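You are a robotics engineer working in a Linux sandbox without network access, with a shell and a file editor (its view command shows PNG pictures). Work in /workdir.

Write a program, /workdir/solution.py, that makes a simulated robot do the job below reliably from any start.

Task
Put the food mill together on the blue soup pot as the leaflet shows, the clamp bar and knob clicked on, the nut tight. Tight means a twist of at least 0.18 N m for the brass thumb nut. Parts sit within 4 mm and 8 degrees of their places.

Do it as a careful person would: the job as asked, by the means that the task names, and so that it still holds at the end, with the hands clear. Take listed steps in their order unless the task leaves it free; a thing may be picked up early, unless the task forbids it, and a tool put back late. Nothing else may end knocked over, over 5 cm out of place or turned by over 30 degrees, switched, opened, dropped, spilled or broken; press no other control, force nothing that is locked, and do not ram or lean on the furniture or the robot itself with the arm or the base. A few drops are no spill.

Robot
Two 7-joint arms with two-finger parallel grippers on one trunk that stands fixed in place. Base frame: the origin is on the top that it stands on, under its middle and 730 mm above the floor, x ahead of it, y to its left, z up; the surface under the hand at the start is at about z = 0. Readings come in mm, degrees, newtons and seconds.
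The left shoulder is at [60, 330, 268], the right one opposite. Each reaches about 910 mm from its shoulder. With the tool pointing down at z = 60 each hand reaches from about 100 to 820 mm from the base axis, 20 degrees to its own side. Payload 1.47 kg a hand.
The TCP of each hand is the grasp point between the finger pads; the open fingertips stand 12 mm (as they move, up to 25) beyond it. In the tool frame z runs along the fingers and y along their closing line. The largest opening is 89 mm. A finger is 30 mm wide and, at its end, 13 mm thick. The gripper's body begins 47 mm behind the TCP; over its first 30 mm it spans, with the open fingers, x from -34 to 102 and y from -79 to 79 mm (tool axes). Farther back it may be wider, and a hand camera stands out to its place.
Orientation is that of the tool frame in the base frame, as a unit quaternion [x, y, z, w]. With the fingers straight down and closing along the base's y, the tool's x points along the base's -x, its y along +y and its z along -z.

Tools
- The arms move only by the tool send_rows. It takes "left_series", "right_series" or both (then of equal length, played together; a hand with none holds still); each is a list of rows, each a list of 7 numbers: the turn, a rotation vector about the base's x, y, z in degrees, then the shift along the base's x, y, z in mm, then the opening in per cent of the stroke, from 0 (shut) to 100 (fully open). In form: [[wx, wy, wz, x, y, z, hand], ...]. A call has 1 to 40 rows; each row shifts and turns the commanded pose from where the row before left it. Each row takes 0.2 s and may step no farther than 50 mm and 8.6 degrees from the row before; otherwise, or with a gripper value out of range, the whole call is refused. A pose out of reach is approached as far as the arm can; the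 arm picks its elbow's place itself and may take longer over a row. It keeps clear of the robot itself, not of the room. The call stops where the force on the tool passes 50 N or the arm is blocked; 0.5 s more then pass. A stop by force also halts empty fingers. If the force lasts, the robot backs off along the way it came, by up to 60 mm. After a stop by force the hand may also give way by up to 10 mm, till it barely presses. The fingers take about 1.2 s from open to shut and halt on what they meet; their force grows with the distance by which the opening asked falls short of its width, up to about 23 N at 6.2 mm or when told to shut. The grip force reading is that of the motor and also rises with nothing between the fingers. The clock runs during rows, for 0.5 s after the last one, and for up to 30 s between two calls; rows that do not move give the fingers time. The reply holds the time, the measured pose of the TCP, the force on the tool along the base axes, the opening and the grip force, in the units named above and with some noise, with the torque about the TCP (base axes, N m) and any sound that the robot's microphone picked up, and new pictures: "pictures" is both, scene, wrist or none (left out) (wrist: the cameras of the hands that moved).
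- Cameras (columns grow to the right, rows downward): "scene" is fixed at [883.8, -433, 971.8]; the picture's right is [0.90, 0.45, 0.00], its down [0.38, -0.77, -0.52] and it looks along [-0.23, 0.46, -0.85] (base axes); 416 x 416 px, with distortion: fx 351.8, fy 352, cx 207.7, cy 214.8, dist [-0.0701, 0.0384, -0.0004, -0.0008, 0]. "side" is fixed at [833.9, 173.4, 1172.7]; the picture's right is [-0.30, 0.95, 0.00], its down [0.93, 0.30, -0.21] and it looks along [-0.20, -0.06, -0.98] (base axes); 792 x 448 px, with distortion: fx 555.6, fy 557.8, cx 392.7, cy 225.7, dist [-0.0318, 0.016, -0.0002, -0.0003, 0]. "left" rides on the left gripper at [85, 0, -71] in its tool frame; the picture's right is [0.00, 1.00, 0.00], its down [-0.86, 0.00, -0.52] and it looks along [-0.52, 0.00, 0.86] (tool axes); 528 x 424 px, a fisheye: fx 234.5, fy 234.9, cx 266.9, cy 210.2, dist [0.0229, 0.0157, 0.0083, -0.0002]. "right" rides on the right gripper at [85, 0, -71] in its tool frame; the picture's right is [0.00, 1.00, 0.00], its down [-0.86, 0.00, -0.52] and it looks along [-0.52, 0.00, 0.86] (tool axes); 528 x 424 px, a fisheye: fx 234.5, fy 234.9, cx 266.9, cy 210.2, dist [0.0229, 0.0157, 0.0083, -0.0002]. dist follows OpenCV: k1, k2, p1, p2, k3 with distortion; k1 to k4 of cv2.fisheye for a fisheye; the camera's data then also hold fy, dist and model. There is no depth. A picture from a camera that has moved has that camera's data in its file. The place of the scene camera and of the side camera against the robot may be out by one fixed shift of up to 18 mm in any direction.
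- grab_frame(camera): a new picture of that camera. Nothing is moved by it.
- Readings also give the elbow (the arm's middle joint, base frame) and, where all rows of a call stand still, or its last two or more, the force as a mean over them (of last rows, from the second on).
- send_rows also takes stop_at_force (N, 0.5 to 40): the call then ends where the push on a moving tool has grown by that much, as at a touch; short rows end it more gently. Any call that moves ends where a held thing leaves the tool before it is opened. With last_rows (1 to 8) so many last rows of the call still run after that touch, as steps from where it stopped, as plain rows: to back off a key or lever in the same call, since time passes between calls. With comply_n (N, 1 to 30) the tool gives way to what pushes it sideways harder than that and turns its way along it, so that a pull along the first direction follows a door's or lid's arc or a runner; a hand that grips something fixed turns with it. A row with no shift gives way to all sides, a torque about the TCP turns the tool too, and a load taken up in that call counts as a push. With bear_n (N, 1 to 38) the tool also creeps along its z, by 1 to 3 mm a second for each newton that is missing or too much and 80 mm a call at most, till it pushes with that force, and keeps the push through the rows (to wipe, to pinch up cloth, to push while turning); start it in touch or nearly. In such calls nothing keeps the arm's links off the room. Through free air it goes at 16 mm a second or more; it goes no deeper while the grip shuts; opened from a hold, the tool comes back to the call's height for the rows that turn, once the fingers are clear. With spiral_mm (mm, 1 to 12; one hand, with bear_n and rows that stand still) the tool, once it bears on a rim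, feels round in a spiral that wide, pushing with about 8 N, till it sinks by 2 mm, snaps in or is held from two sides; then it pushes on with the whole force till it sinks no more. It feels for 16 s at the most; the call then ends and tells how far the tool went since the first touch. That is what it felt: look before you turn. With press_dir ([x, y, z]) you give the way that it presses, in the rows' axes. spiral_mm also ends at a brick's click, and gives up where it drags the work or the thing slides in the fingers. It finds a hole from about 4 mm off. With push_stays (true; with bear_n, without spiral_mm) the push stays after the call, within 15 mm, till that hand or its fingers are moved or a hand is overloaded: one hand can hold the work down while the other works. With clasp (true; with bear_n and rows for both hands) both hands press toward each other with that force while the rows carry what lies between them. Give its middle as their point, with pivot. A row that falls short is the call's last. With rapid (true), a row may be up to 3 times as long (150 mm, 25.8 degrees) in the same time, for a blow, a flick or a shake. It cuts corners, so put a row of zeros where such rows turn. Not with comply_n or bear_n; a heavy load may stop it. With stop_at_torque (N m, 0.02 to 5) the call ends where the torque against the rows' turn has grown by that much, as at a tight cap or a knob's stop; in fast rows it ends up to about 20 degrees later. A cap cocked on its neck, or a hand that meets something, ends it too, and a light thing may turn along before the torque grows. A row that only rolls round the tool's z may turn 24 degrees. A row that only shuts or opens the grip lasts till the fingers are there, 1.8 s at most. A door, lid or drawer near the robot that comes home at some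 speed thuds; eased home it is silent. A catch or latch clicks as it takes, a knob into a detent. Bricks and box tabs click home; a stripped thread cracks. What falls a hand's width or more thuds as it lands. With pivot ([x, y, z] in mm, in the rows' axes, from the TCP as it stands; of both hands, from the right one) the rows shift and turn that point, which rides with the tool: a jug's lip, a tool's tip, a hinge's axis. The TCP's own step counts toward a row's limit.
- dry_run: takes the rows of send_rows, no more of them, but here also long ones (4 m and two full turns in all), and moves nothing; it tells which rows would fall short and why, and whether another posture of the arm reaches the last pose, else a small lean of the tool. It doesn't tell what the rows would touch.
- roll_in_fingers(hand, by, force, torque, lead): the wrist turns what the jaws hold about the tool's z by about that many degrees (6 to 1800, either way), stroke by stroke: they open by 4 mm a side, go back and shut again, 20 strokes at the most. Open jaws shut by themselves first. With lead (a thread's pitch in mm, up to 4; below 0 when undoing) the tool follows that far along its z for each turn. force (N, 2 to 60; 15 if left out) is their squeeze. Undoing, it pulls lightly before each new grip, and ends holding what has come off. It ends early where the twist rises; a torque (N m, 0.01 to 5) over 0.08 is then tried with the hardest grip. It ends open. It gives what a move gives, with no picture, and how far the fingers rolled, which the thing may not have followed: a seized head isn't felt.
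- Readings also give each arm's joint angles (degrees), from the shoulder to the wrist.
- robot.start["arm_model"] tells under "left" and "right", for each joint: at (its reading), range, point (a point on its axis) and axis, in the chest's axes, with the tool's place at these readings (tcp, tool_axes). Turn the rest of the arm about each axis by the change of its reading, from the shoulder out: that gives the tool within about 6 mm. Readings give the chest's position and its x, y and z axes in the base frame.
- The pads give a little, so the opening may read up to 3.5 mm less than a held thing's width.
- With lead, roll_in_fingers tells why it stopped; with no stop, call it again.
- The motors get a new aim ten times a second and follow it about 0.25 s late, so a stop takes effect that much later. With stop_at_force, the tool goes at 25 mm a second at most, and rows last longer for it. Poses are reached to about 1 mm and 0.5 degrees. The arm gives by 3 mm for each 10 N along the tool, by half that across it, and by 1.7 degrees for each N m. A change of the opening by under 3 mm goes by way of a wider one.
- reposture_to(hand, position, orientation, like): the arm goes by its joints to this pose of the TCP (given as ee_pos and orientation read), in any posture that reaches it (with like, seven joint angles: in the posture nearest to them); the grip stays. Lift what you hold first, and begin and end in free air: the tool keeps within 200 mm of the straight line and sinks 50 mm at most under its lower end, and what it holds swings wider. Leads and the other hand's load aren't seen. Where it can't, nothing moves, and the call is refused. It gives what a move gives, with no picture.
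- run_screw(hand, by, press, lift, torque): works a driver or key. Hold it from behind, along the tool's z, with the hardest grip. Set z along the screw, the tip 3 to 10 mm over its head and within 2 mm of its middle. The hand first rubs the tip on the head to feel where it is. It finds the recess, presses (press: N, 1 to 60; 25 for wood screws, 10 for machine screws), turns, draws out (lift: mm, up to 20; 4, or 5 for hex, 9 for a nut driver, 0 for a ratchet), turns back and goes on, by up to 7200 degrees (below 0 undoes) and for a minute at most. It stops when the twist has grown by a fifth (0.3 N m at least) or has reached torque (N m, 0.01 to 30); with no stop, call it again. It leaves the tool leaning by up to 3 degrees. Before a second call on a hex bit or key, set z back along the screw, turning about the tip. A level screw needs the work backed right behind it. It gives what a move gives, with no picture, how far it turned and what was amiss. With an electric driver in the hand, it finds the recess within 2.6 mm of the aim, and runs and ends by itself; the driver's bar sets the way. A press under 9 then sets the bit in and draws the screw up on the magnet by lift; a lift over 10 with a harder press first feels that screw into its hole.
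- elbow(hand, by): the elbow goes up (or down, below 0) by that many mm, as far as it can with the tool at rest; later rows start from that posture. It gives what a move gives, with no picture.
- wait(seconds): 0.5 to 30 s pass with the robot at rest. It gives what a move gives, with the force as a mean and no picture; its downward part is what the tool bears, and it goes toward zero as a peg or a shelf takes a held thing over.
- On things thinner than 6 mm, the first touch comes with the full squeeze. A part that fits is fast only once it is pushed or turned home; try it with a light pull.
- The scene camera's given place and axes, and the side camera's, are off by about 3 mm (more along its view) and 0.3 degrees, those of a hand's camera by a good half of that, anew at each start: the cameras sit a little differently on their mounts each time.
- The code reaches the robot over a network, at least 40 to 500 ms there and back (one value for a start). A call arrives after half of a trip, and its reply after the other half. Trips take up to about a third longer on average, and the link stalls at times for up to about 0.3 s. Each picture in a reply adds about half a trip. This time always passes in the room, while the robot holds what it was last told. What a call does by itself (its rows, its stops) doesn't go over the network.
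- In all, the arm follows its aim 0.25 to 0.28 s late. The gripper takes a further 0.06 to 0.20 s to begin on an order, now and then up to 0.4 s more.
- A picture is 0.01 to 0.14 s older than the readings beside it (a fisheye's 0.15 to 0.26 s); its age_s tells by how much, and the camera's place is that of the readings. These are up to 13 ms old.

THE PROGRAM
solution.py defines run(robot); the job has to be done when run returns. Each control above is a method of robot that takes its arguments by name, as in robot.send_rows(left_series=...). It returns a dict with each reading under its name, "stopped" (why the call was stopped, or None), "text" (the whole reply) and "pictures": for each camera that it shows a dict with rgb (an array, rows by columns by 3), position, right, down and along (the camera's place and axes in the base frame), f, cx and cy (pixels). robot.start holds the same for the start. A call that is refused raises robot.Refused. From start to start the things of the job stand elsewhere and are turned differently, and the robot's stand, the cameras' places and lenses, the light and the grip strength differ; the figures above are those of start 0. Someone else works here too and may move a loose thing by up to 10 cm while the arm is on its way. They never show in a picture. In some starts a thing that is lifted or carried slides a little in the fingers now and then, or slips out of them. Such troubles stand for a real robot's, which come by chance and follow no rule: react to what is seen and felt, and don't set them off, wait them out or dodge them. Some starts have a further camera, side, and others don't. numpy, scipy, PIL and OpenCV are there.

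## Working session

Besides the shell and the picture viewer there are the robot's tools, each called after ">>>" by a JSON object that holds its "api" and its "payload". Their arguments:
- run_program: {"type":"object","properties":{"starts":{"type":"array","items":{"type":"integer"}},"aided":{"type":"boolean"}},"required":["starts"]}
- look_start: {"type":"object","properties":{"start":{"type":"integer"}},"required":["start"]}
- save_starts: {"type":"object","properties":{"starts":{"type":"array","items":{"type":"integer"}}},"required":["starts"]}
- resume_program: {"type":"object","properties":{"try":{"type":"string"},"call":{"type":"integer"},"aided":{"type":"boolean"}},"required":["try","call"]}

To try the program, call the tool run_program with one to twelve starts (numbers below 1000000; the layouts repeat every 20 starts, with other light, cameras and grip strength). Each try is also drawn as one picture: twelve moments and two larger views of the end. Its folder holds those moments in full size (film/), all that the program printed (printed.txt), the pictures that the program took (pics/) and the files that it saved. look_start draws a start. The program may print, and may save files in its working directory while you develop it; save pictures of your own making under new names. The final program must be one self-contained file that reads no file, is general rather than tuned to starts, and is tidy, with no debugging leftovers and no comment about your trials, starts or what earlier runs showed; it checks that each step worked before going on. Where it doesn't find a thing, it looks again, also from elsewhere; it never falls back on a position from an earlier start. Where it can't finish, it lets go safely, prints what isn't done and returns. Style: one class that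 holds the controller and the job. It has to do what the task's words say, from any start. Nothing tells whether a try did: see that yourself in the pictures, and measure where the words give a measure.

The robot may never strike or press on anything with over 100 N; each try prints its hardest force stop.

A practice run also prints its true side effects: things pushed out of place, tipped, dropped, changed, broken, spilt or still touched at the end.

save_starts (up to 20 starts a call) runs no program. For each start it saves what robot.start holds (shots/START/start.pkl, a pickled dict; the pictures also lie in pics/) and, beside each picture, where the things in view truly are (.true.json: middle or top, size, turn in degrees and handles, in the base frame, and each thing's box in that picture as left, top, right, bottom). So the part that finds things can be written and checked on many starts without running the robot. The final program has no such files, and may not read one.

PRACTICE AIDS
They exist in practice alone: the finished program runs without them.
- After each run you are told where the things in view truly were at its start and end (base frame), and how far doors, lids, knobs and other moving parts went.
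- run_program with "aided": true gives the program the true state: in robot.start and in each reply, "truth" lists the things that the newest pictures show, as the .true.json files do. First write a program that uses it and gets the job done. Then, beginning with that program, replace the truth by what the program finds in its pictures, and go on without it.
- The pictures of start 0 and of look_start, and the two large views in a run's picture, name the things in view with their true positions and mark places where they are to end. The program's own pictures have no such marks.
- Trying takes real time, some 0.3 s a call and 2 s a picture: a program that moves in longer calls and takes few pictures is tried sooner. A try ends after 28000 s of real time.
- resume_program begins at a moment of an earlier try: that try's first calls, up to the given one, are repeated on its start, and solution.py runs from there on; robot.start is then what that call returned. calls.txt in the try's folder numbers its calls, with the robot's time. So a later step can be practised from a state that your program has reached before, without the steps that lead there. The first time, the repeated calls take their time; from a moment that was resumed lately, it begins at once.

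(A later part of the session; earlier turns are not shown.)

```bash
cd /workdir && cat src/d_planning.py src/b_models.py
```

```text
# ------------------------------------------------------------------------------------- planning

HANDS = {"left": 1, "right": -1}
OTHER = {"left": "right", "right": "left"}
DOWN = turn(Y * 180)
CELL, CORNER, CELLS = 2.0, np.array([-100.0, -900.0]), (520, 940)
PITCHES = (0, 10, -10, 20, -20, 32, -32, 45, -45, 56, -56, 66, -66, 90, -90)
SKIRT = np.vstack([Z * -60, ring(48, -36, 38)[0]])
UPPER_ARM, PADDING = solid(boxes=[box((-30, 30), (-20, 100), (-30, 280))], step=50), 32


def hold(width, span, frames, cost=0):
    """Where a part may be gripped: it is width thick over a span of the z axis of each of the frames."""
    return SimpleNamespace(width=width, span=span, frames=frames, cost=cost)


def part(base, seat, gates, *holds):
    """A part sits at seat on its base; on the way down it is lined up at the gates, which are heights above the seat."""
    return SimpleNamespace(base=base, seat=shift(*seat), gates=gates, holds=holds)


RIM = [turn(Z * bearing) @ shift(82, 0, 65) @ turn(Y * 18) @ turn(Z * side)
       for bearing in range(50, 311, 20) for side in (90, -90)]
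PARTS = {
    "hopper": part("pot", (0, 0, 70.3), (45, 23), hold(6, (-28, 4), RIM)),
    "disc": part("hopper", (0, 0, 2.5), (90, 8), hold(11.6, (4, 24), turned(AROUND))),
    "paddle": part("disc", (0, 0, 3.2), (85, 17), hold(12.4, (54, 88), turned(AROUND))),
    "spring": part("paddle", (0, 0, 31), (100, 86, 61, 42), hold(19.6, (1, 29), turned(AROUND))),
    "bar": part("paddle", (0, 0, 54.5), (78, 53, 28, 14), hold(26.6, (10, 30), turned((0, 180)))),
    "crank": part("paddle", (0, 0, 88), (45, 29, 16), hold(22, (0, 13.8), turned((0, 180))),
                  hold(7.6, (4, 28), [shift(62) @ frame for frame in turned(AROUND)], 7)),
    "nut": part("paddle", (0, 0, 109), (26, 8), hold(26.6, (0, 15.6), turned(AROUND))),
    "knob": part("crank", (62, 0, 5.3), (46, 29), hold(25.6, (6, 34), turned(AROUND))),
}


def seat_height(name):
    return 0 if name == "pot" else seat_height(PARTS[name].base) + PARTS[name].seat[2, 3]


def squared(name, pose):
    """A part's pose; a round part is turned about its own axis until its y is level."""
    return level(pose[:3, 3], heading(pose[:3, 2])) @ turn(Y * tilt_of(pose)) if name in ROUND else pose


def cells(points):
    return tuple(np.clip((points[:, :2] - CORNER) / CELL, 0, np.subtract(CELLS, 1)).astype(int).T)


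def terrain(things, wall=math.inf):
    """A map of the greatest height of the things at each place, with a wall beyond a given y."""
    heights = np.zeros(CELLS, np.float32)
    for model, pose in things:
        points = carry(pose, model.skin).astype(np.float32)
        np.maximum.at(heights, cells(points), points[:, 2])
    heights[:, CORNER[1] + CELL * np.arange(CELLS[1]) > wall] = 900
    return cv2.dilate(heights, np.ones((3, 3), np.uint8))


def widened(heights, margin):
    size = 2 * round(margin / CELL) + 1
    return cv2.dilate(heights, cv2.getStructuringElement(cv2.MORPH_ELLIPSE, (size, size)))


def headroom(heights, points):
    return float((points[:, 2] - heights[cells(points)]).min())


def grounded(model, pose):
    """The pose, raised where it has the model a little below the top of the counter or of a board."""
    sinks = BOARD[:, 2] - carry(pose, model.skin)[:, 2].min()
    return shift(z=max(0, *sinks * (sinks < 4))) @ pose


@functools.cache
def gripper(narrow, wide):
    """The room that the gripper takes while its opening goes from narrow to wide, with a margin round its body."""
    fingers = [np.array([np.minimum(a[0], b[0]), np.maximum(a[1], b[1])])
               for a, b in zip(finger_boxes(narrow), finger_boxes(wide))]
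    body = [box((-35, 36), (-55, 55), (-80, -45)), box((-41, 41), (-57, 57), (-200, -80)), box((-11, 11), (-89, 89), (-92, -42)),
            box((-62, -35), (-22, 22), (-126, -74)), box((36, 114), (-22, 22), (-130, -58))]
    model = solid(boxes=fingers + body, step=50)
    model.skin = np.vstack([surface(solid(boxes=fingers[:4], step=50), 4), surface(model, 10)])
    return model


def arm_of(start, hand):
    """An arm as it stood at the start. Its ridge is to hold the leaflet's top, which stands close to the shoulders."""
    model, chest = start["arm_model"][hand], np.array(start["chest position"])
    points, tool = chest + model["point"], shift(*chest + model["tcp"])
    tool[:3, :3] = np.transpose(model["tool_axes"])
    return SimpleNamespace(side=HANDS[hand], shoulder=points[0], angles=np.array(model["at"]), points=points,
                           axes=np.array(model["axis"]), tool=tool, ridge=np.zeros((1, 3)))


def bones(elbow, wrist, hinge, tool):
    """Points along the middle of a forearm and its wrist."""
    return np.vstack([between(elbow, wrist, 40), between(wrist - 75 * hinge, wrist + 75 * hinge, 50),
                      carry(tool, between(Z * -292, Z * -132, 40))])


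def underside(points):
    return (points[:, None] + SKIRT).reshape(-1, 3)


def skeleton(arm, angles):
    """The arm at these joint angles; its rates tell how the tool shifts and turns with each joint."""
    pose, points, axes = shift(), [], []
    for angle, point, axis in zip(angles - arm.angles, arm.points, arm.axes):
        points.append(carry(pose, point))
        axes.append(pose[:3, :3] @ axis)
        pose = pose @ shift(*point) @ turn(axis * angle) @ shift(*-point)
    tool, elbow, wrist = pose @ arm.tool, points[3], points[4]
    return SimpleNamespace(tool=tool, bones=bones(elbow, wrist, axes[5], tool),
                           rates=np.hstack([np.radians(np.cross(axes, tool[:3, 3] - points)), 5 * np.array(axes)]).T,
                           splay=abs((elbow - arm.shoulder) @ unit(np.cross(Z, wrist - arm.shoulder))))


def angles_for(arm, angles, tool):
    """The joint angles that bring the tool to a pose close by with the least change, as rows do."""
    for _ in range(2):
        now = skeleton(arm, angles)
        miss = np.r_[(tool - now.tool)[:3, 3], 5 * rotation_of(tool @ inverse(now.tool))]
        angles = angles + now.rates.T @ np.linalg.solve(now.rates @ now.rates.T + 0.2 * np.eye(6), miss)
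    return angles


def crowding(arm, inward, forward):
    """The cost of the upper arm, which bulges towards the other arm, coming near the ridge at these shoulder angles."""
    ridge = carry(turn(Y * -forward) @ turn(Z * arm.side * inward), arm.ridge - arm.shoulder) * (1, -arm.side, 1)
    return max(PADDING + 12 - distance(UPPER_ARM, ridge).min(), 0) / 2


def elbow_swing(arm, angles, poses, heights, other):
    """The steps in joint angles by which the elbow should swing before the tool goes on from the first of the poses.

    It is to stay up, unless that brings the arm near the ridge, the heights or the other arm's bones.
    """
    def awkwardness(angles):
        now = skeleton(arm, angles)
        return (crowding(arm, *angles[:2]) + max(now.splay - 40, 0) / 40 + max(abs(angles[2]) - 50, 0) / 25
                + max(15 - headroom(heights, underside(now.bones)), 0) / 5 + max(170 - cdist(now.bones, other).min(), 0) / 20
                + max(abs(angles).max() - 168, 0) / 5)

    def cost(angles):
        costs = [awkwardness(angles := angles_for(arm, angles, pose)) for pose in poses]
        return max(costs) + np.mean(costs)

    least, best, tool = cost(angles) - 1, [], skeleton(arm, angles).tool
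    for way in (1, -1):
        steps, drift = [angles], way * np.eye(7)[0]
        while len(steps) < 10 and least > len(steps) / 10:
            idle = np.linalg.svd(skeleton(arm, steps[-1]).rates)[2][-1]
            drift = idle * math.copysign(12, idle @ drift)
            steps.append(angles_for(arm, steps[-1] + drift, tool))
            if awkwardness(steps[-1]) > awkwardness(angles) + 5:
                break
            if (total := cost(steps[-1]) + len(steps) / 10) < least:
                least, best = total, steps[1:]
    return best


def posture(arm, tool):
    """The arm at a tool pose with its elbow up: its stretch, its shoulder's angles, its wrist's twist, bend and roll."""
    along, shoulder = tool[:3, 2], arm.shoulder
    flange = tool[:3, 3] - 246.8 * along
    fore = unit((flange - shoulder) * (1, 1, 0))
    for _ in range(5):
        out = unit(fore - (fore @ along) * along)
        wrist = flange - 76 * out
        stretch = float(np.linalg.norm(wrist - shoulder))
        side = unit(np.array([shoulder[1] - wrist[1], wrist[0] - shoulder[0], 0.0]))
        rise = math.degrees(math.acos(np.clip((297.7 ** 2 + stretch ** 2 - 351.2 ** 2) / (2 * 297.7 * stretch), -1, 1)))
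        elbow = shoulder + 297.7 * carry(turn(side * -rise), unit(wrist - shoulder))
        fore = carry(turn(side * 12.75), unit(wrist - elbow))
    hinge = np.cross(out, along)
    return SimpleNamespace(stretch=stretch, inward=-arm.side * heading(wrist - shoulder),
                           forward=angle_between(wrist - shoulder, Z) - rise - 10.2, twist=angle_between(hinge, side),
                           bend=angle_between(fore, along), roll=heading((out @ tool[:3, 0], hinge @ tool[:3, 0])),
                           bones=bones(elbow, wrist, hinge, tool))


def strain(arm, tool, rise, heights):
    """The cost of a tool pose to an arm; infinite where it can't. With a rise, it must also lift it and draw it back."""
    lean, costs = angle_between(tool[:3, 2], -Z), []
    for pose in [tool, shift(z=rise) @ tool, tool @ shift(z=-55)][:1 if not rise else 2 if lean < 8 else 3]:
        up = posture(arm, pose)
        if not (230 < up.stretch < 640 and 12 < up.bend < 150 and up.twist < 115 and abs(up.roll) < 160
                and headroom(heights, underside(up.bones)) > 5):
            return math.inf
        crowded = crowding(arm, up.inward, up.forward)
        if crowded:
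            crowded = min(crowded, *(crowding(arm, up.inward + swing, up.forward + swing / 5) + swing / 15 for swing in (15, 30)))
        costs.append(max(up.stretch - 590, 0) / 20 + max(abs(up.roll) - 110, 0) / 30 + max(30 - up.bend, 0) / 10 + crowded)
    return lean / 25 + sum(costs) / len(costs)


@functools.cache
def pad_offsets(width, low, high, pitch):
    """The ways to lay the pads over a part's span at this pitch, as (cost, tool's pose in the frame), best first."""
    tip = fingertip(width)
    axis = between(Z * low, Z * high, 0.25)
    options = []
    for slide, depth in itertools.product((0, 5, -5, 10, -10), np.arange((high - low) / 2 + 1.5, -8, -1.5)):
        pose = shift(z=(low + high) / 2) @ turn(Y * pitch) @ DOWN @ shift(slide, 0, depth - tip)
        x, _, z = carry(inverse(pose), axis).T
        contact = 0.25 * np.sum((abs(x) < 14) & (z < tip - 0.5) & (z > tip - 40))
        if contact >= 7:
            options.append((100 / contact + abs(slide) * 0.15 + abs(pitch) / 12 + depth / 50, pose))
    return sorted(options, key=lambda option: option[0])


def plan_move(name, pose, goals, rise, arms, heights, failed):
    """The cheapest grasp that takes a part from its pose to one of the goals, given as (cost, pose).

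    arms maps each hand to its arm and its tool's present pose; grasps like the failed ones cost more.
    The cost is infinite where there is none.
    """
    skin = thinned(MODELS[name].skin, 400)
    sites = [(spec, frame) for spec in PARTS[name].holds for frame in spec.frames]
    best, known = SimpleNamespace(cost=math.inf), {}

    def effort(hand, tool, lift):
        key = hand, lift, (np.rint(tool[:3] * (30, 30, 30, 0.2)) + 0.0).tobytes()
        if key not in known:
            known[key] = strain(arms[hand][0], tool, lift, heights)
        return known[key]

    def clear(tool, width, play):
        return headroom(heights, carry(tool, gripper(width + 4, width + play).skin)) > 1.2

    for pitch, (spec, frame), hand in itertools.product(PITCHES, sites, arms):
        offsets = pad_offsets(spec.width, *spec.span, pitch)
        usual = frame @ offsets[0][1]
        tool = pose @ usual
        if spec.cost + offsets[0][0] >= best.cost or tool[2, 2] > -0.35 or abs(tool[2, 1]) > 0.6:
            continue
        start = spec.cost + effort(hand, tool, 60) + 2 * abs(tool[2, 1]) + apart(tool, arms[hand][1]) / 600
        start += askew(tool, arms[hand][1]) / 180 + sum(20 for other in failed if apart(tool, other) < 30 and askew(tool, other) < 40)
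        if start + offsets[0][0] >= best.cost:
            continue
        ends = [(cost + effort(hand, goal @ usual, rise) + abs(wrap(yaw_of(goal) - yaw_of(pose))) / 360, goal)
                for cost, goal in goals]
        ends = sorted((end for end in ends if end[0] < math.inf), key=lambda end: end[0])
        for (grip_cost, offset), (play, play_cost) in itertools.product(offsets, ((16, 0), (9, 1.5))) if ends else ():
            grip, cost = frame @ offset, start + grip_cost + play_cost
            if cost + ends[0][0] >= best.cost or not clear(pose @ grip, spec.width, play):
                continue
            if distance(gripper(spec.width + play, spec.width + play), carry(inverse(grip), skin)).min() < 0.3:
                continue
            for end_cost, goal in ends:
                if cost + end_cost < best.cost and clear(goal @ grip, spec.width, 12):
                    best = SimpleNamespace(cost=cost + end_cost, name=name, pose=pose, hand=hand, grip=grip, goal=goal,
                                           width=spec.width, gap=spec.width + play)
    return best


def plan_tightening(crank, arms, heights, wide, failed=()):
    """The best way for one hand to turn the nut while the other, lying nearly level, holds the crank's pin."""
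    best = SimpleNamespace(cost=math.inf)
    for turner, holder in itertools.permutations(HANDS):
        over = carry(crank, (0, 0, 45))
        twist = level(over, heading(over - arms[turner].shoulder) + 180) @ DOWN
        rolling, turning = strain(arms[turner], twist, 20, heights), posture(arms[turner], twist).bones
        for bearing, lean in itertools.product((0, 15, -15, 30, -30), (75, 82)):
            hold = (level(carry(crank, (62, 0, 26)), yaw_of(crank) + bearing) @ turn(Y * lean) @ turn(Z * 180) @ DOWN
                    @ shift(z=-14))
            cost = rolling + abs(bearing) / 15 + (lean - 75) / 10
            cost += sum(40 - askew(hold, plan.hold) for plan in failed if plan.holder == holder and askew(hold, plan.hold) < 40)
            for pose in (hold, hold @ shift(z=-60)):
                holding = posture(arms[holder], pose).bones
                cost += (strain(arms[holder], pose, 0, heights) + max(60 - headroom(wide, underside(holding)), 0) / 15
                         + max(230 - cdist(holding, turning).min(), 0) / 12)
            if cost < best.cost and headroom(heights, carry(hold, gripper(36, 36).skin)) > 3:
                best = SimpleNamespace(cost=cost, turner=turner, twist=twist, holder=holder, hold=hold)
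    return best


def attitude(tool):
    """A tool's lean from straight down, as a rotation vector, and its yaw."""
    return rotation_of(swing(-Z, tool[:3, 2])), yaw_of(tool @ DOWN)


def lifted(arm, tool, points, heights):
    """The tool pose, lifted until the arm and these points of the tool are over the heights."""
    return shift(z=max(-headroom(heights, np.vstack([carry(tool, points), underside(posture(arm, tool).bones)])), 0)) @ tool


def route(arm, start, roll, goal, points, heights, step):
    """Poses from start, where the wrist stands at roll, to goal, lifted to keep the points and the arm over the heights."""
    (lean, yaw), (goal_lean, goal_yaw) = attitude(start), attitude(goal)
    expected = posture(arm, goal).roll - roll + heading(goal[:3, 3] - arm.shoulder) - heading(start[:3, 3] - arm.shoulder)
    spin = expected + wrap(goal_yaw - yaw - expected)
    count = math.ceil(max(apart(start, goal) / step, math.hypot(spin, np.linalg.norm(goal_lean - lean)) * 4 / step, 1))
    poses = [placed(turn(lean + (goal_lean - lean) * share) @ turn(Z * (yaw + spin * share)) @ DOWN,
                    start[:3, 3] + (goal - start)[:3, 3] * share) for share in np.linspace(0, 1, count + 1)]
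    needed = np.array([lifted(arm, pose, points, heights)[2, 3] for pose in poses])
    index = np.arange(count + 1)
    for i, pose in enumerate(poses):
        pose[2, 3] = min(max(pose[2, 3], (needed - 0.8 * step * np.maximum(abs(index - i) - 1, 0)).max()), 420)
        pose[:2, 3] += unit((arm.shoulder - pose[:3, 3])[:2]) * max(posture(arm, pose).stretch - 636, 0)
    return poses + [goal]


def rows_through(poses, step):
    """The turns and shifts, none longer than step, that lead from the first of the poses through the others."""
    rows = []
    for last, pose in itertools.pairwise(poses):
        change = np.r_[rotation_of(pose @ inverse(last)), (pose - last)[:3, 3]]
        count = math.ceil(max(askew(pose, last) / min(8.4, step / 3), apart(pose, last) / step, 1))
        rows += [(change / count).tolist()] * count
    return rows


def likeliest_offset(misses, closing):
    """Where a hole most likely lies from where it was seen, given the level offsets at which it was missed.

    The fingers centre their load, so the doubt is least along their closing line.
    """
    grid = np.stack(np.meshgrid(*[np.arange(-4, 4.1, 0.25)] * 2), axis=-1)
    chance = np.exp(-0.5 * ((grid ** 2).sum(axis=2) + (grid @ closing[:2]) ** 2) / 1.5 ** 2)
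    for miss in misses:
        chance *= 1 - 0.9 * np.exp(-(((grid - miss) ** 2).sum(axis=2) / 0.9 ** 2) ** 2)
    return grid.reshape(-1, 2)[cv2.GaussianBlur(chance, (0, 0), 2.5).argmax()]


# --------------------------------------------------------------------------------------- models

RED, BRASS, GREY, WOOD, BUSY = range(6, 11)
AROUND = range(0, 360, 15)


def fingertip(gap):
    """How far the fingertips stand beyond the TCP at this opening."""
    return math.sqrt(55.3 ** 2 - (gap / 2 - 9) ** 2) - 30.2


def finger_outline():
    """Edges of the open fingers, in the tool's frame."""
    y, z = 44.6, fingertip(88.85)
    lines = [[(-12, y, z), (12, y, z)], [(-15.1, y, z - 3), (-15.1, y, z - 28)],
             [(15.2, y + 6.8, z - 2), (15.2, y + 6.8, z - 10)], [(15.2, y + 2.5, z - 1.1), (15.2, y + 5.8, z - 1.1)]]
    return solid(lines=[np.array(line) * (1, side, 1) for line in lines for side in (1, -1)], step=0.7)


def finger_boxes(gap, margin=0.0):
    y, z = gap / 2, fingertip(gap)
    half = [box((-15, 15), (y, y + 7), (z - 44, z)), box((-15, 15), (y + 7, y + 14), (z - 44, z - 13)),
            box((-19, 19), (y + 1, y + 24), (-47, z - 40))]
    return [np.sort(b * (1, side, 1), axis=0) + np.array([[-margin], [margin]]) for b in half for side in (1, -1)]


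def blade(radius, count):
    """Points of the paddle's blade, which rises anticlockwise from the paddle's x axis."""
    angle = np.radians(np.linspace(0, 330.5, count))
    return np.c_[radius * np.cos(angle), radius * np.sin(angle), 2 + 3.4 * angle]


def turned(yaws, *rests):
    return [turn(Z * yaw) @ turn(rest) for rest in rests or [(0, 0, 0)] for yaw in yaws]


def kind(model, rests, colour=None, patch=lambda skin: skin):
    """Give a model the ways it may lie, and the colour that a patch of its skin shows."""
    model.rests, model.colour, model.patch = rests, colour, patch(model.skin)
    return model


UPRIGHT = turned([0])
BOARD = box((-139, 139), (-149.5, 149.5), (0, 8.5))
MODELS = {
    "counter": kind(solid(lines=[[(-400, -603, 0), (0, -603, 0), (0, 603, 0), (-400, 603, 0)]], step=8),
                    turned(np.arange(-3, 3.1, 0.5))),
    "leaflet": kind(solid(boxes=[box((-0.5, 0), (-211, 211), (0, 302))], step=6),
                    turned(np.arange(-24, 24.1, 1.5), Y * -29.4), GREY, lambda skin: skin[skin[:, 2] < 45]),
    "board": kind(solid(boxes=[BOARD], step=6), turned(range(0, 180, 2)), WOOD, lambda skin: skin[skin[:, 2] > 8]),
    "fittings": kind(solid([rod(5.4, 9, 29, shift(-64, 75))],
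                           [box((104.5, 115.5), (-45.5, 45.5), (9, 14))]), UPRIGHT),
    "pot": kind(solid([lathe([(0, 0), (70.1, 0), (70.6, 88.8), (66.9, 88.4), (66.8, 5.5), (0, 5.5)])], step=3),
                UPRIGHT, GREY, lambda skin: skin[skin[:, 2] > 88]),
    "hopper": kind(solid([lathe([(52.7, 0), (62, 0), (67, 19), (77.9, 19), (77.9, 21.5), (69.5, 21.5), (84.6, 68.6),
                                 (82.6, 70.8), (61.2, 2), (52.7, 2)]),
                          lathe([(0, 96), (7.5, 96), (9.5, 112), (9.5, 158), (5.5, 166), (0, 166)],
                                shift(z=47.5) @ turn(Y * 90))],
                         [box((80, 96), (-8, 8), (46, 50))], step=3),
                   turned(range(0, 360, 6)), RED, lambda skin: skin[skin[:, 0] > 100]),
    "disc": kind(solid([rod(58.4, 0, 3), lathe([(0, 3), (5.8, 3), (5.8, 23), (4, 25.7), (0, 25.7)])], step=2),
                 UPRIGHT + turned(AROUND[::2], Y * 10, Y * 159), GREY),
    "paddle": kind(solid([rod(13, 10, 31), rod(6.25, 31, 88),
                          lathe([(0, 101.3), (3, 101.3), (3, 111.2), (1.7, 112.7), (0, 112.7)])],
                         [box((-3.8, 3.8), (-3.8, 3.8), (88, 101.3))], [[(13, 0, 2), *blade(54, 121), (11.3, -6.4, 21.6)]],
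                         [blade(radius, 2 * radius) for radius in range(16, 54, 4)]),
                   turned(AROUND[::2], Y * 0, Y * 18, Y * -18, X * 18, X * -18) + turned(AROUND, Y * 116, Y * -116),
                   GREY, lambda skin: skin[skin[:, 2] < 25]),
    "spring": kind(solid([tube(7.4, 9.4, 1, 29)], step=1), UPRIGHT + turned(AROUND[:12], Y * 90), BUSY),
    "bar": kind(solid([tube(7.5, 13.7, 9.5, 30.3)],
                      [box(sorted((9 * side, 90 * side)), (-10.7, 10.7), (10, 15.6)) for side in (1, -1)]
                      + [box(sorted((87 * side, 90 * side)), (-10.2, 10.2), (0, 10)) for side in (1, -1)]),
                turned(range(0, 180, 5), X * 0, X * 180) + turned(range(0, 360, 6), X * 90), RED),
    "crank": kind(solid([lathe([(0, 3.5), (3.9, 3.5), (3.9, 28.2), (2.6, 29.7), (0, 29.7)], shift(62))],
                        [box((-11, 4.5), (4.5, 11), (0, 13.8)), box((4.5, 11), (-4.5, 11), (0, 13.8)),
                         box((-4.5, 11), (-11, -4.5), (0, 13.8)), box((-11, -4.5), (-11, 4.5), (0, 13.8)),
                         box((11, 71.6), (-8, 8), (0, 3.5))], step=1),
                  turned(range(0, 360, 10), Y * 0, Y * 14, Y * -14, X * 25, X * -25, X * 90, X * -90, Y * 165), GREY),
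    "nut": kind(solid([lathe([(3.15, 0), (13.2, 0), (13.2, 14.9), (12.7, 15.6), (3.15, 15.6)])], step=1),
                UPRIGHT + turned(AROUND[::3], Y * 30) + turned(AROUND[:12], Y * 90), BRASS),
    "knob": kind(solid([lathe([(0, 0), (9, 0), (12.1, 10.6), (12.9, 22.3), (11.9, 33.1), (5.3, 37.7), (0, 38)])], step=1),
                 UPRIGHT + turned(AROUND, Y * 90), RED),
}
MILL, ROUND = solid([rod(91, 0, 146)], step=3), ("disc", "spring", "nut", "knob")
END_FOR_END = {name: shift(z=length) @ turn(X * 180) for name, length in (("spring", 30), ("knob", 39))}
MOUNT = shift(85.15, 0, -70.25) @ turn(Y * -31.125) @ turn(Z * 90)
```

```bash
cd /workdir && cat src/a_geometry.py; cat dev.py debug.py ed.py mk.sh lg.sh ev.sh
```

```text
"""Put the food mill together on the blue soup pot.

Lengths are in mm and angles in degrees. A pose is a 4 x 4 matrix. Every part has a small solid
model, whose pose is found by fitting the model's edges to the hand cameras' pictures.
"""
import contextlib
import functools
import itertools
import math
import re
from types import SimpleNamespace

import cv2
import numpy as np
from scipy.spatial.distance import cdist
from scipy.spatial.transform import Rotation

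# ---------------------------------------------------------------------------------------- poses

X, Y, Z = np.eye(3)


def unit(v):
    return v / (np.linalg.norm(v, axis=-1, keepdims=True) + 1e-12)


def shift(x=0.0, y=0.0, z=0.0):
    pose = np.eye(4)
    pose[:3, 3] = x, y, z
    return pose


def turn(vector):
    """The pose that turns by a rotation vector."""
    pose = np.eye(4)
    pose[:3, :3] = cv2.Rodrigues(np.radians(np.asarray(vector, float)))[0]
    return pose


def inverse(pose):
    return np.linalg.inv(pose)


def carry(pose, points):
    return np.asarray(points, float) @ pose[:3, :3].T + pose[:3, 3]


def rotation_of(pose):
    return Rotation.from_matrix(pose[:3, :3]).as_rotvec(degrees=True)


def placed(pose, position):
    """The same orientation at another position."""
    pose = pose.copy()
    pose[:3, 3] = position
    return pose


def heading(vector):
    return math.degrees(math.atan2(vector[1], vector[0]))


def wrap(angle, period=360.0):
    return (angle + period / 2) % period - period / 2


def angle_between(a, b):
    return math.degrees(math.acos(np.clip(unit(a) @ unit(b), -1, 1)))


def tilt_of(pose):
    return angle_between(pose[:3, 2], Z)


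def swing(a, b):
    """The shortest turn from direction a to direction b."""
    axis = np.cross(a, b)
    if np.linalg.norm(axis) < 1e-9:
        axis = np.cross(a, X if abs(a[0]) < 0.9 else Y)
    return turn(unit(axis) * angle_between(a, b))


def yaw_of(pose):
    return heading((swing(pose[:3, 2], Z) @ pose)[:3, 0])


def level(position, yaw=0.0):
    return placed(turn(Z * yaw), position)


def levelled(pose, pivot):
    """The pose stood upright about one of its own points."""
    return level(carry(pose, pivot), yaw_of(pose)) @ shift(*-pivot)


def apart(a, b):
    return float(np.linalg.norm(a[:3, 3] - b[:3, 3]))


def askew(a, b):
    return float(np.linalg.norm(rotation_of(a @ inverse(b))))


def midway(a, b):
    return placed(turn(rotation_of(b @ inverse(a)) / 2) @ a, (a + b)[:3, 3] / 2)


# --------------------------------------------------------------------------------------- solids


def lathe(profile, frame=shift()):
    """A solid of revolution from an anticlockwise (r, z) outline, about the frame's z."""
    start = np.array(profile, float)
    end = np.roll(start, -1, axis=0)
    normal = unit((end - start) @ np.array([[0.0, -1.0], [1.0, 0.0]]))
    return SimpleNamespace(frame=frame, back=inverse(frame), start=start, end=end, normal=normal)


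def rod(radius, bottom, top, frame=shift()):
    return lathe([(0, bottom), (radius, bottom), (radius, top), (0, top)], frame)


def tube(bore, radius, bottom, top):
    return lathe([(bore, bottom), (radius, bottom), (radius, top), (bore, top)])


def box(xs, ys, zs):
    return np.array([xs, ys, zs], float).T


def solid(lathes=(), boxes=(), lines=(), sheet=(), step=1.5):
    """A model: solids of revolution, boxes, further edges as polylines, and points of a thin sheet."""
    segments = [(a, b) for line in lines for a, b in zip(line[:-1], line[1:])]
    for low, high in boxes:
        corners = [np.where(pick, high, low) for pick in itertools.product((0, 1), repeat=3)]
        segments += [(a, b) for a, b in itertools.combinations(corners, 2) if np.sum(a != b) == 1]
    points, tangents = [np.zeros((0, 3))], [np.zeros((0, 3))]
    for a, b in segments:
        a, b = np.array(a, float), np.array(b, float)
        points.append(between(a, b, step))
        tangents.append(np.tile(unit(b - a), (len(points[-1]), 1)))
    model = SimpleNamespace(lathes=list(lathes), boxes=list(boxes), step=step,
                            points=np.vstack(points), tangents=np.vstack(tangents))
    model.skin = np.vstack([surface(model, min(2.5 * step, 4)), *sheet])
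    model.middle = (model.skin.min(axis=0) + model.skin.max(axis=0)) / 2
    model.radius = np.linalg.norm(model.skin - model.middle, axis=1).max()
    return model


def between(a, b, step):
    count = max(1, round(np.linalg.norm(b - a) / step))
    return a + (b - a) * ((np.arange(count) + 0.5) / count)[:, None]


def ring(radius, z, step):
    """Points and tangents of a circle about the z axis."""
    angle = np.linspace(0, 2 * np.pi, max(8, round(2 * np.pi * radius / step)), endpoint=False)
    cos, sin = np.cos(angle), np.sin(angle)
    return np.c_[radius * cos, radius * sin, z + 0 * cos], np.c_[-sin, cos, 0 * cos]


def lathe_edges(body, eye, step):
    """The creases and outlines of a solid of revolution as seen from eye."""
    eye = carry(body.back, eye)
    reach, bearing = math.hypot(eye[0], eye[1]) + 1e-9, math.atan2(eye[1], eye[0])
    points, tangents = [], []
    for i, ((r0, z0), (r1, z1), normal) in enumerate(zip(body.start, body.end, body.normal)):
        if r0 > 0:
            circle, along = ring(r0, z0, step)
            before = body.normal[i - 1]
            if before @ normal > 0.8:
                sight = np.c_[circle[:, :2] @ eye[:2] / r0 - r0, eye[2] - circle[:, 2]]
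                outline = (sight @ before) * (sight @ normal) < 0
                circle, along = circle[outline], along[outline]
            points.append(circle)
            tangents.append(along)
        if normal[0] > 1e-6:
            cos = (r0 + normal[1] / normal[0] * (z0 - eye[2])) / reach
            for angle in (bearing - math.acos(cos), bearing + math.acos(cos)) if abs(cos) < 1 else ():
                out = np.array([math.cos(angle), math.sin(angle), 0.0])
                a, b = out * (r0 + 0.02) + Z * z0, out * (r1 + 0.02) + Z * z1
                points.append(between(a, b, step))
                tangents.append(np.tile(unit(b - a), (len(points[-1]), 1)))
    return carry(body.frame, np.vstack(points)), np.vstack(tangents) @ body.frame[:3, :3].T


def hidden(model, points, eye):
    """Which of the points the model hides from eye (all in the model's frame)."""
    result = np.zeros(len(points), bool)
    length = np.linalg.norm(eye - points, axis=1, keepdims=True)
    with np.errstate(all="ignore"):
        for low, high in model.boxes:
            way = (eye - points) / length
            t0, t1 = (low + 0.02 - points) / way, (high - 0.02 - points) / way
            enter = np.maximum(np.minimum(t0, t1).max(axis=1), 0)
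            result |= np.minimum(np.maximum(t0, t1).min(axis=1), length[:, 0]) > enter + 0.3
        for body in model.lathes:
            p = carry(body.back, points)
            way = (carry(body.back, eye) - p) / length
            (r0, z0), (r1, z1) = body.start.T, body.end.T
            z1 = np.where(z1 == z0, z0 + 1e-3, z1)
            slope = (r1 - r0) / (z1 - z0)
            r, dr = r0 + slope * (p[:, 2:] - z0), slope * way[:, 2:]
            a = (way[:, :2] ** 2).sum(axis=1, keepdims=True) - dr * dr
            b = (p[:, :2] * way[:, :2]).sum(axis=1, keepdims=True) - r * dr
            c = (p[:, :2] ** 2).sum(axis=1, keepdims=True) - r * r
            root = np.sqrt(b * b - a * c)
            for t in ((-b - root) / a, (-b + root) / a):
                share = (p[:, 2:] + t * way[:, 2:] - z0) / (z1 - z0)
                result |= ((t > 0.5) & (t < length) & (share > 0) & (share < 1) & (r0 + r1 > 0)).any(axis=1)
    return result


def visible_edges(model, eye):
    parts = [(model.points, model.tangents)] + [lathe_edges(body, eye, model.step) for body in model.lathes]
    points, tangents = np.vstack([p for p, _ in parts]), np.vstack([t for _, t in parts])
    seen = ~hidden(model, points, eye)
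    return points[seen], tangents[seen]


def distance(model, points):
    """The distance of points from the model's surface, below zero inside a box."""
    result = np.full(len(points), np.inf)
    for low, high in model.boxes:
        out = np.maximum(low - points, points - high)
        result = np.minimum(result, np.linalg.norm(np.maximum(out, 0), axis=1) + np.minimum(out.max(axis=1), 0))
    for body in model.lathes:
        p = carry(body.back, points)
        flat = np.c_[np.hypot(p[:, 0], p[:, 1]), p[:, 2]][:, None] - body.start
        edge = body.end - body.start
        share = np.clip((flat * edge).sum(axis=2) / (edge * edge).sum(axis=1), 0, 1)
        result = np.minimum(result, np.linalg.norm(flat - share[..., None] * edge, axis=2).min(axis=1))
    return result


def surface(model, step):
    """Points spread over the model's surface."""
    points = [model.points[::max(1, round(step / model.step))]]
    for low, high in model.boxes:
        axes = [np.linspace(a, b, 2 + int((b - a) / step)) for a, b in zip(low, high)]
        grid = np.stack(np.meshgrid(*axes), axis=-1).reshape(-1, 3)
        points.append(grid[((grid == low) | (grid == high)).any(axis=1)])
    for body in model.lathes:
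        for a, b in zip(body.start, body.end):
            points += [carry(body.frame, ring(r, z, step)[0]) for r, z in [a, *between(a, b, step)] if r > 0]
    return np.vstack(points)
import glob,pickle,json,sys,time
import numpy as np
np.set_printoptions(precision=2,suppress=True,linewidth=170)
for _f in sorted(glob.glob('/workdir/src/*.py')): exec(compile(open(_f).read(),_f,'exec'))
def L(run,n): return pickle.load(open(f'/workdir/runs/{run}/{n}.pkl','rb'))
def campose(p):
    T=np.eye(4); M=np.array([p['right'],p['down'],p['along']]).T; u,_,vt=np.linalg.svd(M); T[:3,:3]=u@vt; T[:3,3]=p['position']; return T
def sheet(ims,cols,out='/workdir/v/a.png'):
    ims=[np.clip(i,0,255).astype(np.uint8) for i in ims]
    ims=[np.repeat(i[...,None],3,2) if i.ndim==2 else i for i in ims]
    while len(ims)%cols: ims.append(np.zeros_like(ims[0]))
    cv2.imwrite(out,np.vstack([np.hstack(ims[i:i+cols]) for i in range(0,len(ims),cols)])[...,::-1])
def overlay(view,items,n=400,others=(),pad=8,label=None,dots=True):
    px=[]
    for m,pose in items:
        p,_=visible_edges(m,carry(inverse(pose),view.camera[:3,3])); p=carry(pose,p)
        px.append(project(view,p[in_sight(view,p,others)]))
    allp=px[0] if len(px[0]) else project(view,carry(items[0][1],items[0][0].skin))
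    lo,hi=allp.min(0),allp.max(0); c=(lo+hi)/2; h=(hi-lo).max()/2+pad; s=n/(2*h)
    M=np.array([[s,0,-(c[0]-h)*s],[0,s,-(c[1]-h)*s]])
    im=np.clip(cv2.warpAffine(view.rgb,M,(n,n),flags=cv2.INTER_CUBIC),0,255).astype(np.uint8)
    for q,col in zip(px,[(0,255,0),(0,255,255),(255,0,255)]*5):
        for u in (q-(c-h))*s if dots else []: cv2.circle(im,(int(u[0]*16),int(u[1]*16)),14,col,-1,cv2.LINE_AA,4)
    if label: cv2.putText(im,label,(4,16),0,0.5,(255,255,0),1)
    return im
def desc(T): return f"{T[:3,3]} yaw {yaw_of(T):.1f} tilt {tilt_of(T):.1f}"
def nominal():
    M=np.eye(4); a=math.radians(31.125)
    M[:3,:3]=np.array([[0,1,0],[-math.cos(a),0,-math.sin(a)],[-math.sin(a),0,math.cos(a)]]).T; M[:3,3]=[85.15,0,-70.25]; return M
def pert(M,x): return placed(turn(x[3:6])@M,M[:3,3]+x[:3])
def joint(views,setup,x,sig,reaches=(8,4,2,2)):
    """setup(x)-> list of (model,pose,view index,camera pose). generic GN"""
    x=np.array(x,float); x0=x.copy(); prior=np.diag(1/np.square(sig))
    for reach in reaches:
        base=setup(x); alt=[setup(x+0.01*e) for e in np.eye(len(x))]; F=[]
        for k,(m,T,i,C) in enumerate(base):
            views[i].camera=C; e=edge_evidence(m,T,views[i],reach,())
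            if not e: continue
            rel=inverse(C)@T@shift(*m.middle); D=[]
            for a in alt:
                d=inverse(rel)@inverse(a[k][3])@a[k][1]@shift(*m.middle); D.append(np.r_[d[:3,3],rotation_of(d)]/0.01)
            F.append((e[0]@np.array(D).T,*e[1:]))
        J,pl,st,sh=(np.concatenate(i) for i in zip(*F)); ch=np.zeros(len(x))
        for w in np.geomspace(reach/2,max(reach/5,.6),8):
            be=st*np.exp(-.5*((pl-(J@ch)[:,None])/w)**2); ma=be.sum(1)+1e-9
            W=J.T*(sh*ma/(ma+.25))/(6*w*w+2); ch=np.linalg.solve(W@J+prior,W@((be*pl).sum(1)/ma)-prior@(x-x0))
        x+=ch
    sc=(st*np.exp(-.5*((pl-(J@ch)[:,None])/.8)**2)).max(1)@sh/sh.sum()
    return x,sc,np.sqrt(np.diag(np.linalg.inv(W@J+prior)))
def hough(views,T,rr,zz,res=0.25,arc=(0,360),per=False):
    rs=np.arange(*rr,res); zs=np.arange(*zz,res)[::-1]; ang=np.radians(np.linspace(*arc,72,endpoint=False)); out=[]
    R_,Z_=np.meshgrid(rs,zs)
    for v in views:
        acc=np.zeros(R_.shape)
        for a in ang:
            P=np.stack([R_*np.cos(a),R_*np.sin(a),Z_],-1); u=project(v,carry(T,P)); t=unit(project(v,carry(T,P+.1*np.array([-np.sin(a),np.cos(a),0])))-u)
            gx,gy=(sample(s,u) for s in v.slopes); g=np.linalg.norm(-gx*t[...,1:]+gy*t[...,:1],axis=-1); gt=np.linalg.norm(gx*t[...,:1]+gy*t[...,1:],axis=-1)
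            acc+=np.clip(np.minimum(g,.12)-gt,0,None)
        out.append(acc/len(ang))
    im=np.mean(out,0); return im,rs,zs
def showh(im,rs,zs,s=8,step=5):
    k=s*(rs[1]-rs[0]); o=cv2.applyColorMap(np.clip(cv2.resize(im,None,fx=k,fy=k,interpolation=cv2.INTER_CUBIC)/im.max()*255,0,255).astype(np.uint8),cv2.COLORMAP_INFERNO)[...,::-1].copy()
    for r in range(int(np.ceil(rs[0]/step))*step,int(rs[-1])+1,step): cv2.putText(o,str(r),(int((r-rs[0])*s),10),0,.35,(0,255,0)); o[::3,int((r-rs[0])*s)]=90
    for z in range(int(np.ceil(zs[-1]/step))*step,int(zs[0])+1,step): cv2.putText(o,str(z),(0,int((zs[0]-z)*s)),0,.35,(0,255,0)); o[int((zs[0]-z)*s),::3]=90
    return o
def peaks(im,rs,zs,n=8):
    m=(im==cv2.dilate(im,np.ones((7,7)))); i,j=np.nonzero(m); o=np.argsort(-im[i,j])[:n]
    return [(round(rs[j[k]],2),round(zs[i[k]],2),round(im[i[k],j[k]],3)) for k in o]
from scipy.spatial import cKDTree
def alledges(m,eye): return np.vstack([m.points]+[lathe_edges(b,eye,m.step)[0] for b in m.lathes])
def joint(views,setup,x,sig,reaches=(8,4,2,2),others=()):
    x=np.array(x,float); x0=x.copy(); prior=np.diag(1/np.square(sig))
    for reach in reaches:
        base=setup(x); alt=[setup(x+0.05*e) for e in np.eye(len(x))]; F=[]
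        for k,(m,T,i,C) in enumerate(base):
            v=views[i]; v.camera=C; e=edge_evidence(m,T,v,reach,others)
            if not e: continue
            eye=carry(inverse(T),C[:3,3]); P,_=visible_edges(m,eye); P=P[in_sight(v,carry(T,P),others)]
            rel=inverse(C)@T; D=[]
            for a in alt:
                m2=a[k][0]; Q=P
                if m2 is not m:
                    A=alledges(m2,eye); Q=A[cKDTree(A).query(P)[1]]
                    Q=np.where(np.linalg.norm(Q-P,axis=1,keepdims=True)>0.3,P,Q)
                D.append(((carry(inverse(rel)@inverse(a[k][3])@a[k][1],Q)-P)*e[0][:,:3]).sum(1)/0.05)
            F.append((np.array(D).T,*e[1:]))
        J,pl,st,sh=(np.concatenate(i) for i in zip(*F)); ch=np.zeros(len(x))
        for w in np.geomspace(reach/2,max(reach/5,.6),8):
            be=st*np.exp(-.5*((pl-(J@ch)[:,None])/w)**2); ma=be.sum(1)+1e-9
            W=J.T*(sh*ma/(ma+.25))/(6*w*w+2); ch=np.linalg.solve(W@J+prior,W@((be*pl).sum(1)/ma)-prior@(x-x0))
        x+=ch
    sc=(st*np.exp(-.5*((pl-(J@ch)[:,None])/.8)**2)).max(1)@sh/sh.sum()
    return x,sc,np.sqrt(np.diag(np.linalg.inv(W@J+prior)))
import functools
def cached(f):
    g=functools.lru_cache(None)(lambda t:f(*t)); return lambda x:g(tuple(np.round(x,5)))
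class Fake:
    Refused=KeyError
    def __init__(s,n): s.start=pickle.load(open(f'/workdir/shots/{n%20}/start.pkl','rb'))
def survey(s):
    P=pickle.load(open(glob.glob(f'/workdir/runs/01[01]_start{s}/survey.pkl')[0],'rb'))
    if s in(2,18): P=P[:6]
    J=FoodMillJob(Fake(s)); shots=[(p['hand'],p,p['tool'],p['gap']) for p in P]; J.calibrate(shots); V=[J.view_of(*x) for x in shots]
    T={}
    for p in P:
        for t in p['truth']: T[{'arm':'crank'}.get(t['name'].split()[-1],t['name'].split()[-1])+(('L' if t['centre'][1]>100 else 'R') if 'board' in t['name'] else '')]=t
    return J,V,T
def logviews(run,pred):
    D=L(run,'log'); out=[]
    for l in D['looks']:
        if pred(l):
            p=dict(l['pic'],rgb=cv2.imdecode(l['png'],1)); v=add_colours(make_view(p,l['tool'],D['mounts'][l['hand']],l['gap']),D['chromas'][l['hand']]); v.l=l; out.append(v)
    return D,out
def restore(run,call):
    D=L(run,'log'); l=[x for x in D['looks'] if x['call']<=call][-1]
    J=FoodMillJob(Fake(int(run.split('start')[1]))); J.counter=D['counter']; J.mounts=D['mounts']; J.chromas=D['chromas']
    J.fixtures=[(MODELS[n],p) for n,p in zip(('leaflet','board','board','fittings'),D['fixtures'])]
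    J.poses=dict(l['poses']); J.built=list(l['built']); J.l=l; J.D=D; tools=dict(l['tools']); J.tool=lambda h:tools[h]; J.tools=tools; J.aims=dict(tools)
    return J
def setup(J):
    J.wall=J.counter[1,3]+585; lf=carry(J.fixtures[0][1],MODELS['leaflet'].points)
    for a in J.arms.values(): a.ridge=lf[lf[:,2]>190]
_restore=restore
def restore(run,call):
    J=_restore(run,call); setup(J); return J


import pickle, time, traceback, builtins
np.set_printoptions(precision=1, suppress=True, linewidth=200)
LOG = SimpleNamespace(calls=0, looks=[], truth={}, job=None, f=open('trace.txt', 'w'), wall=999, j1=999, elbows=0, notes=[], leaf=None)
def desc(T): return f"{T[:3,3]} y{yaw_of(T):.1f} t{tilt_of(T):.1f}"
def say(*a): builtins.print(f"{LOG.job.reading['time_s']:.0f}s #{LOG.calls}", *a, file=LOG.f, flush=True)
def print(*a):
    say('>>', *a)
    if 'is on' not in a[0]: builtins.print(*a)
def versus(name, pose):
    t = LOG.truth.get(name)
    if not t or pose is None: return ''
    return f"[err {carry(pose, MODELS[name].middle) - t['centre']} y{t['yaw']:.0f} t{t['tilt']}]"
def wrapm(name, after):
    f = getattr(FoodMillJob, name)
    def g(self, *a, **k):
        LOG.job = self
        r = f(self, *a, **k); after(self, r, *a, **k); return r
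    setattr(FoodMillJob, name, g)
def _note(s, r, reply):
    LOG.calls += 1
    for t in reply.get('truth') or []:
        key = {'arm': 'crank'}.get(t['name'].split()[-1], t['name'].split()[-1]); old = LOG.truth.get(key); LOG.truth[key] = t
        if old and key not in ('board', 'shaker') and not (s.load and s.load.name == key) and key not in s.built[1:] and np.abs(np.subtract(old['centre'], t['centre'])).max() > 4 and key != getattr(LOG, 'last', 0):
            say('   MOVED', key, old['centre'], t['centre'], t['tilt'])
    if s.load: LOG.last = s.load.name
    if s.counter is not None: LOG.wall = min(LOG.wall, s.counter[1, 3] + 603 - reply['left_elbow'][1])
    LOG.j1 = min(LOG.j1, reply['left_joint angles'][0])
    for l in reply['text'].split('\n'):
        if 'so far' in l and l not in LOG.notes: LOG.notes.append(l); say('   !!', l[:200], np.round(s.joints('left')), np.round(s.joints('right')))
        if not l.startswith(("time_s", "left_", "right_", "chest")) and not l.endswith("as far as the arm can: row 1") and not l.startswith(("fingers rolled", "strokes", "stopped: the twist")) and 'allow a turn' not in l and 'so far' not in l and 'as much as was asked' not in l: say('   !', l[:230])
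wrapm('note', _note)
def _shots(s, r, hands):
    for hand, p, tool, gap in r:
        LOG.looks.append(dict(call=LOG.calls, hand=hand, png=cv2.imencode('.png', p['rgb'])[1], pic={k: v for k, v in p.items() if k != 'rgb'}, tool=tool, gap=gap,
                              poses=dict(s.poses), built=list(s.built), load=s.load and dict(vars(s.load)), truth=dict(LOG.truth), ruled=list(s.false_sightings),
                              tools={h: s.tool(h) for h in HANDS}))
wrapm('shots', _shots)
wrapm('search', lambda s, r, name, views, around=None, floor=4: say('search', name, f'{r[1]:.2f}', floor > 50 and floor or '', r[0] is not None and desc(r[0]), versus(name, r[0])) if around is not None or s.built else None)
wrapm('approach', lambda s, p, name: say('APPROACH', name, p and f"{p.hand} final={p.final} cost {p.cost:.1f} w{p.width} gap {p.gap} grip {p.grip[:3,3]} pitch {angle_between(p.grip[:3,2],-Z):.0f} goalyaw {yaw_of(p.goal):.0f} j {np.round(s.reading[p.hand+'_joint angles']).astype(int)}"))
wrapm('pick_up', lambda s, r, p: say('pick_up', r, 'gap', s.gap(p.hand)))
_mg = FoodMillJob.measure_grip
def mg(s, view):
    g = s.load.grip; r = _mg(s, view); d = inverse(s.load.grip) @ g
    say('  grip', r, 'moved(tool)', (inverse(s.load.grip) - inverse(g))[:3, 3], rotation_of(d), LOG.scores, 'gap', s.gap(s.load.hand), versus(s.load.name, s.held_pose())); return r
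FoodMillJob.measure_grip = mg
_fe, _ft = fit_edges, fit_together
def fit_together(things, *a, **k):
    r = _ft(things, *a, **k); LOG.score = r[1]; LOG.scores = getattr(LOG, 'scores', [])[-3:] + [round(r[1], 2)]; return r
_tr = FoodMillJob.track
def tr(s, views):
    p = s.poses['pot']; r = _tr(s, views)
    say('  track', r, LOG.scores[-1:], (s.poses['pot'] - p)[:3, 3], versus('pot', s.poses['pot'])); return r
FoodMillJob.track = tr
wrapm('measure', lambda s, r, name, views: say('  measure', name, r, LOG.scores[-3:] if name in ('paddle', 'crank') else LOG.scores[-1:], desc(s.poses[name]), versus(name, s.poses[name])))
_mv = FoodMillJob.move
def mv(s, hand, pose, step=20, **k):
    r = _mv(s, hand, pose, step, **k)
    if 'stop_at_force' in k and (not r or apart(s.tool(hand), pose) > 2.5):
        say('    guarded', r, 'left', (s.tool(hand) - pose)[:3, 3], 'F', s.reading[hand + '_wrist_force'], s.load and 'part ' + desc(s.held_pose()))
    return r
FoodMillJob.move = mv
wrapm('lower', lambda s, r, stations: say('lower', r, desc(s.held_pose()), 'aim', desc(stations[-1])))
wrapm('sits_right', lambda s, r, name, views: say('SITS', name, r, LOG.scores[-2:], desc(s.poses[name]), 'off', (inverse(s.seat(name, 0)) @ s.poses[name])[:3, 3], versus(name, s.poses[name])))
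wrapm('survey', lambda s, r, *a: say('survey', a))
wrapm('set_down', lambda s, r, *a: say('set down'))
wrapm('hold_crank', lambda s, r, p: say('HOLD', r, p.holder, f'{p.cost:.1f}', 'gap', s.gap(p.holder), np.round(s.joints(p.holder))))
wrapm('turn_nut', lambda s, r, hand, grasp, by: say('turn_nut', by, r, 'holder F', s.reading[s.crank_holder + '_wrist_force']))
_run = run
def run(robot):
    try:
        _run(robot)
    except Exception:
        builtins.print(traceback.format_exc()[-500:]); say(traceback.format_exc())
    j = LOG.job
    say('END', j.built, f'cpu {time.process_time():.0f} elbow-wall {LOG.wall:.0f} j1 {LOG.j1} steps {LOG.elbows}')
    pickle.dump(dict(looks=LOG.looks, mounts=j.mounts, chromas=j.chromas, counter=j.counter, fixtures=[p for _, p in j.fixtures], poses=j.poses), open('log.pkl', 'wb'))
def _insp(s, r):
    t = LOG.truth
    say('INSPECT', r[0], f'{r[1]:.1f}', *(['true', np.subtract(t['pot']['centre'], t['disc']['centre'])[:2] if 'disc' in t else '', 'nut', np.subtract(t['pot']['centre'], t['nut']['centre'])[:2], [t[k]['yaw'] for k in ('hopper', 'paddle', 'crank')]] if t else []))
wrapm('inspect', _insp)

_se = FoodMillJob.steer_elbow
def se(s, hand, poses):
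    c, j = LOG.calls, s.joints(hand); _se(s, hand, poses)
    if LOG.calls > c: LOG.elbows += LOG.calls - c; say('    steer', hand, LOG.calls - c, np.round(j), '->', np.round(s.joints(hand)))
FoodMillJob.steer_elbow = se
wrapm('shut_in', lambda s, r, name: r and say('SHUT IN', name))
def sub(f,a,b):
    import glob
    f=glob.glob(f'/workdir/src/{f}_*.py')[0]
    s=open(f).read(); assert s.count(a)==1,(f,a,s.count(a)); open(f,'w').write(s.replace(a,b))
cat src/*.py $1 > solution.py
#!/bin/sh
sed -e 's/; the commanded pose.*//; s/array//g; s/  */ /g; s/\[ /[/g' runs/$1/trace.txt | grep -v "approached as far as the arm can: row 1$" | cut -c1-${2:-190}
#!/bin/sh
for r in "$@"; do echo "== $r"; ./lg.sh $r 150 | grep -E "MOVED|leant|blocked|slipped|INSPECT|turn_nut|meet the other|!|SHUT|END|None$|False [^l]|False$|set down|survey|Error|Stopped|HOLD" | grep -v "heard: snap\|720 None"; ./lg.sh $r | grep -c guarded; done
```

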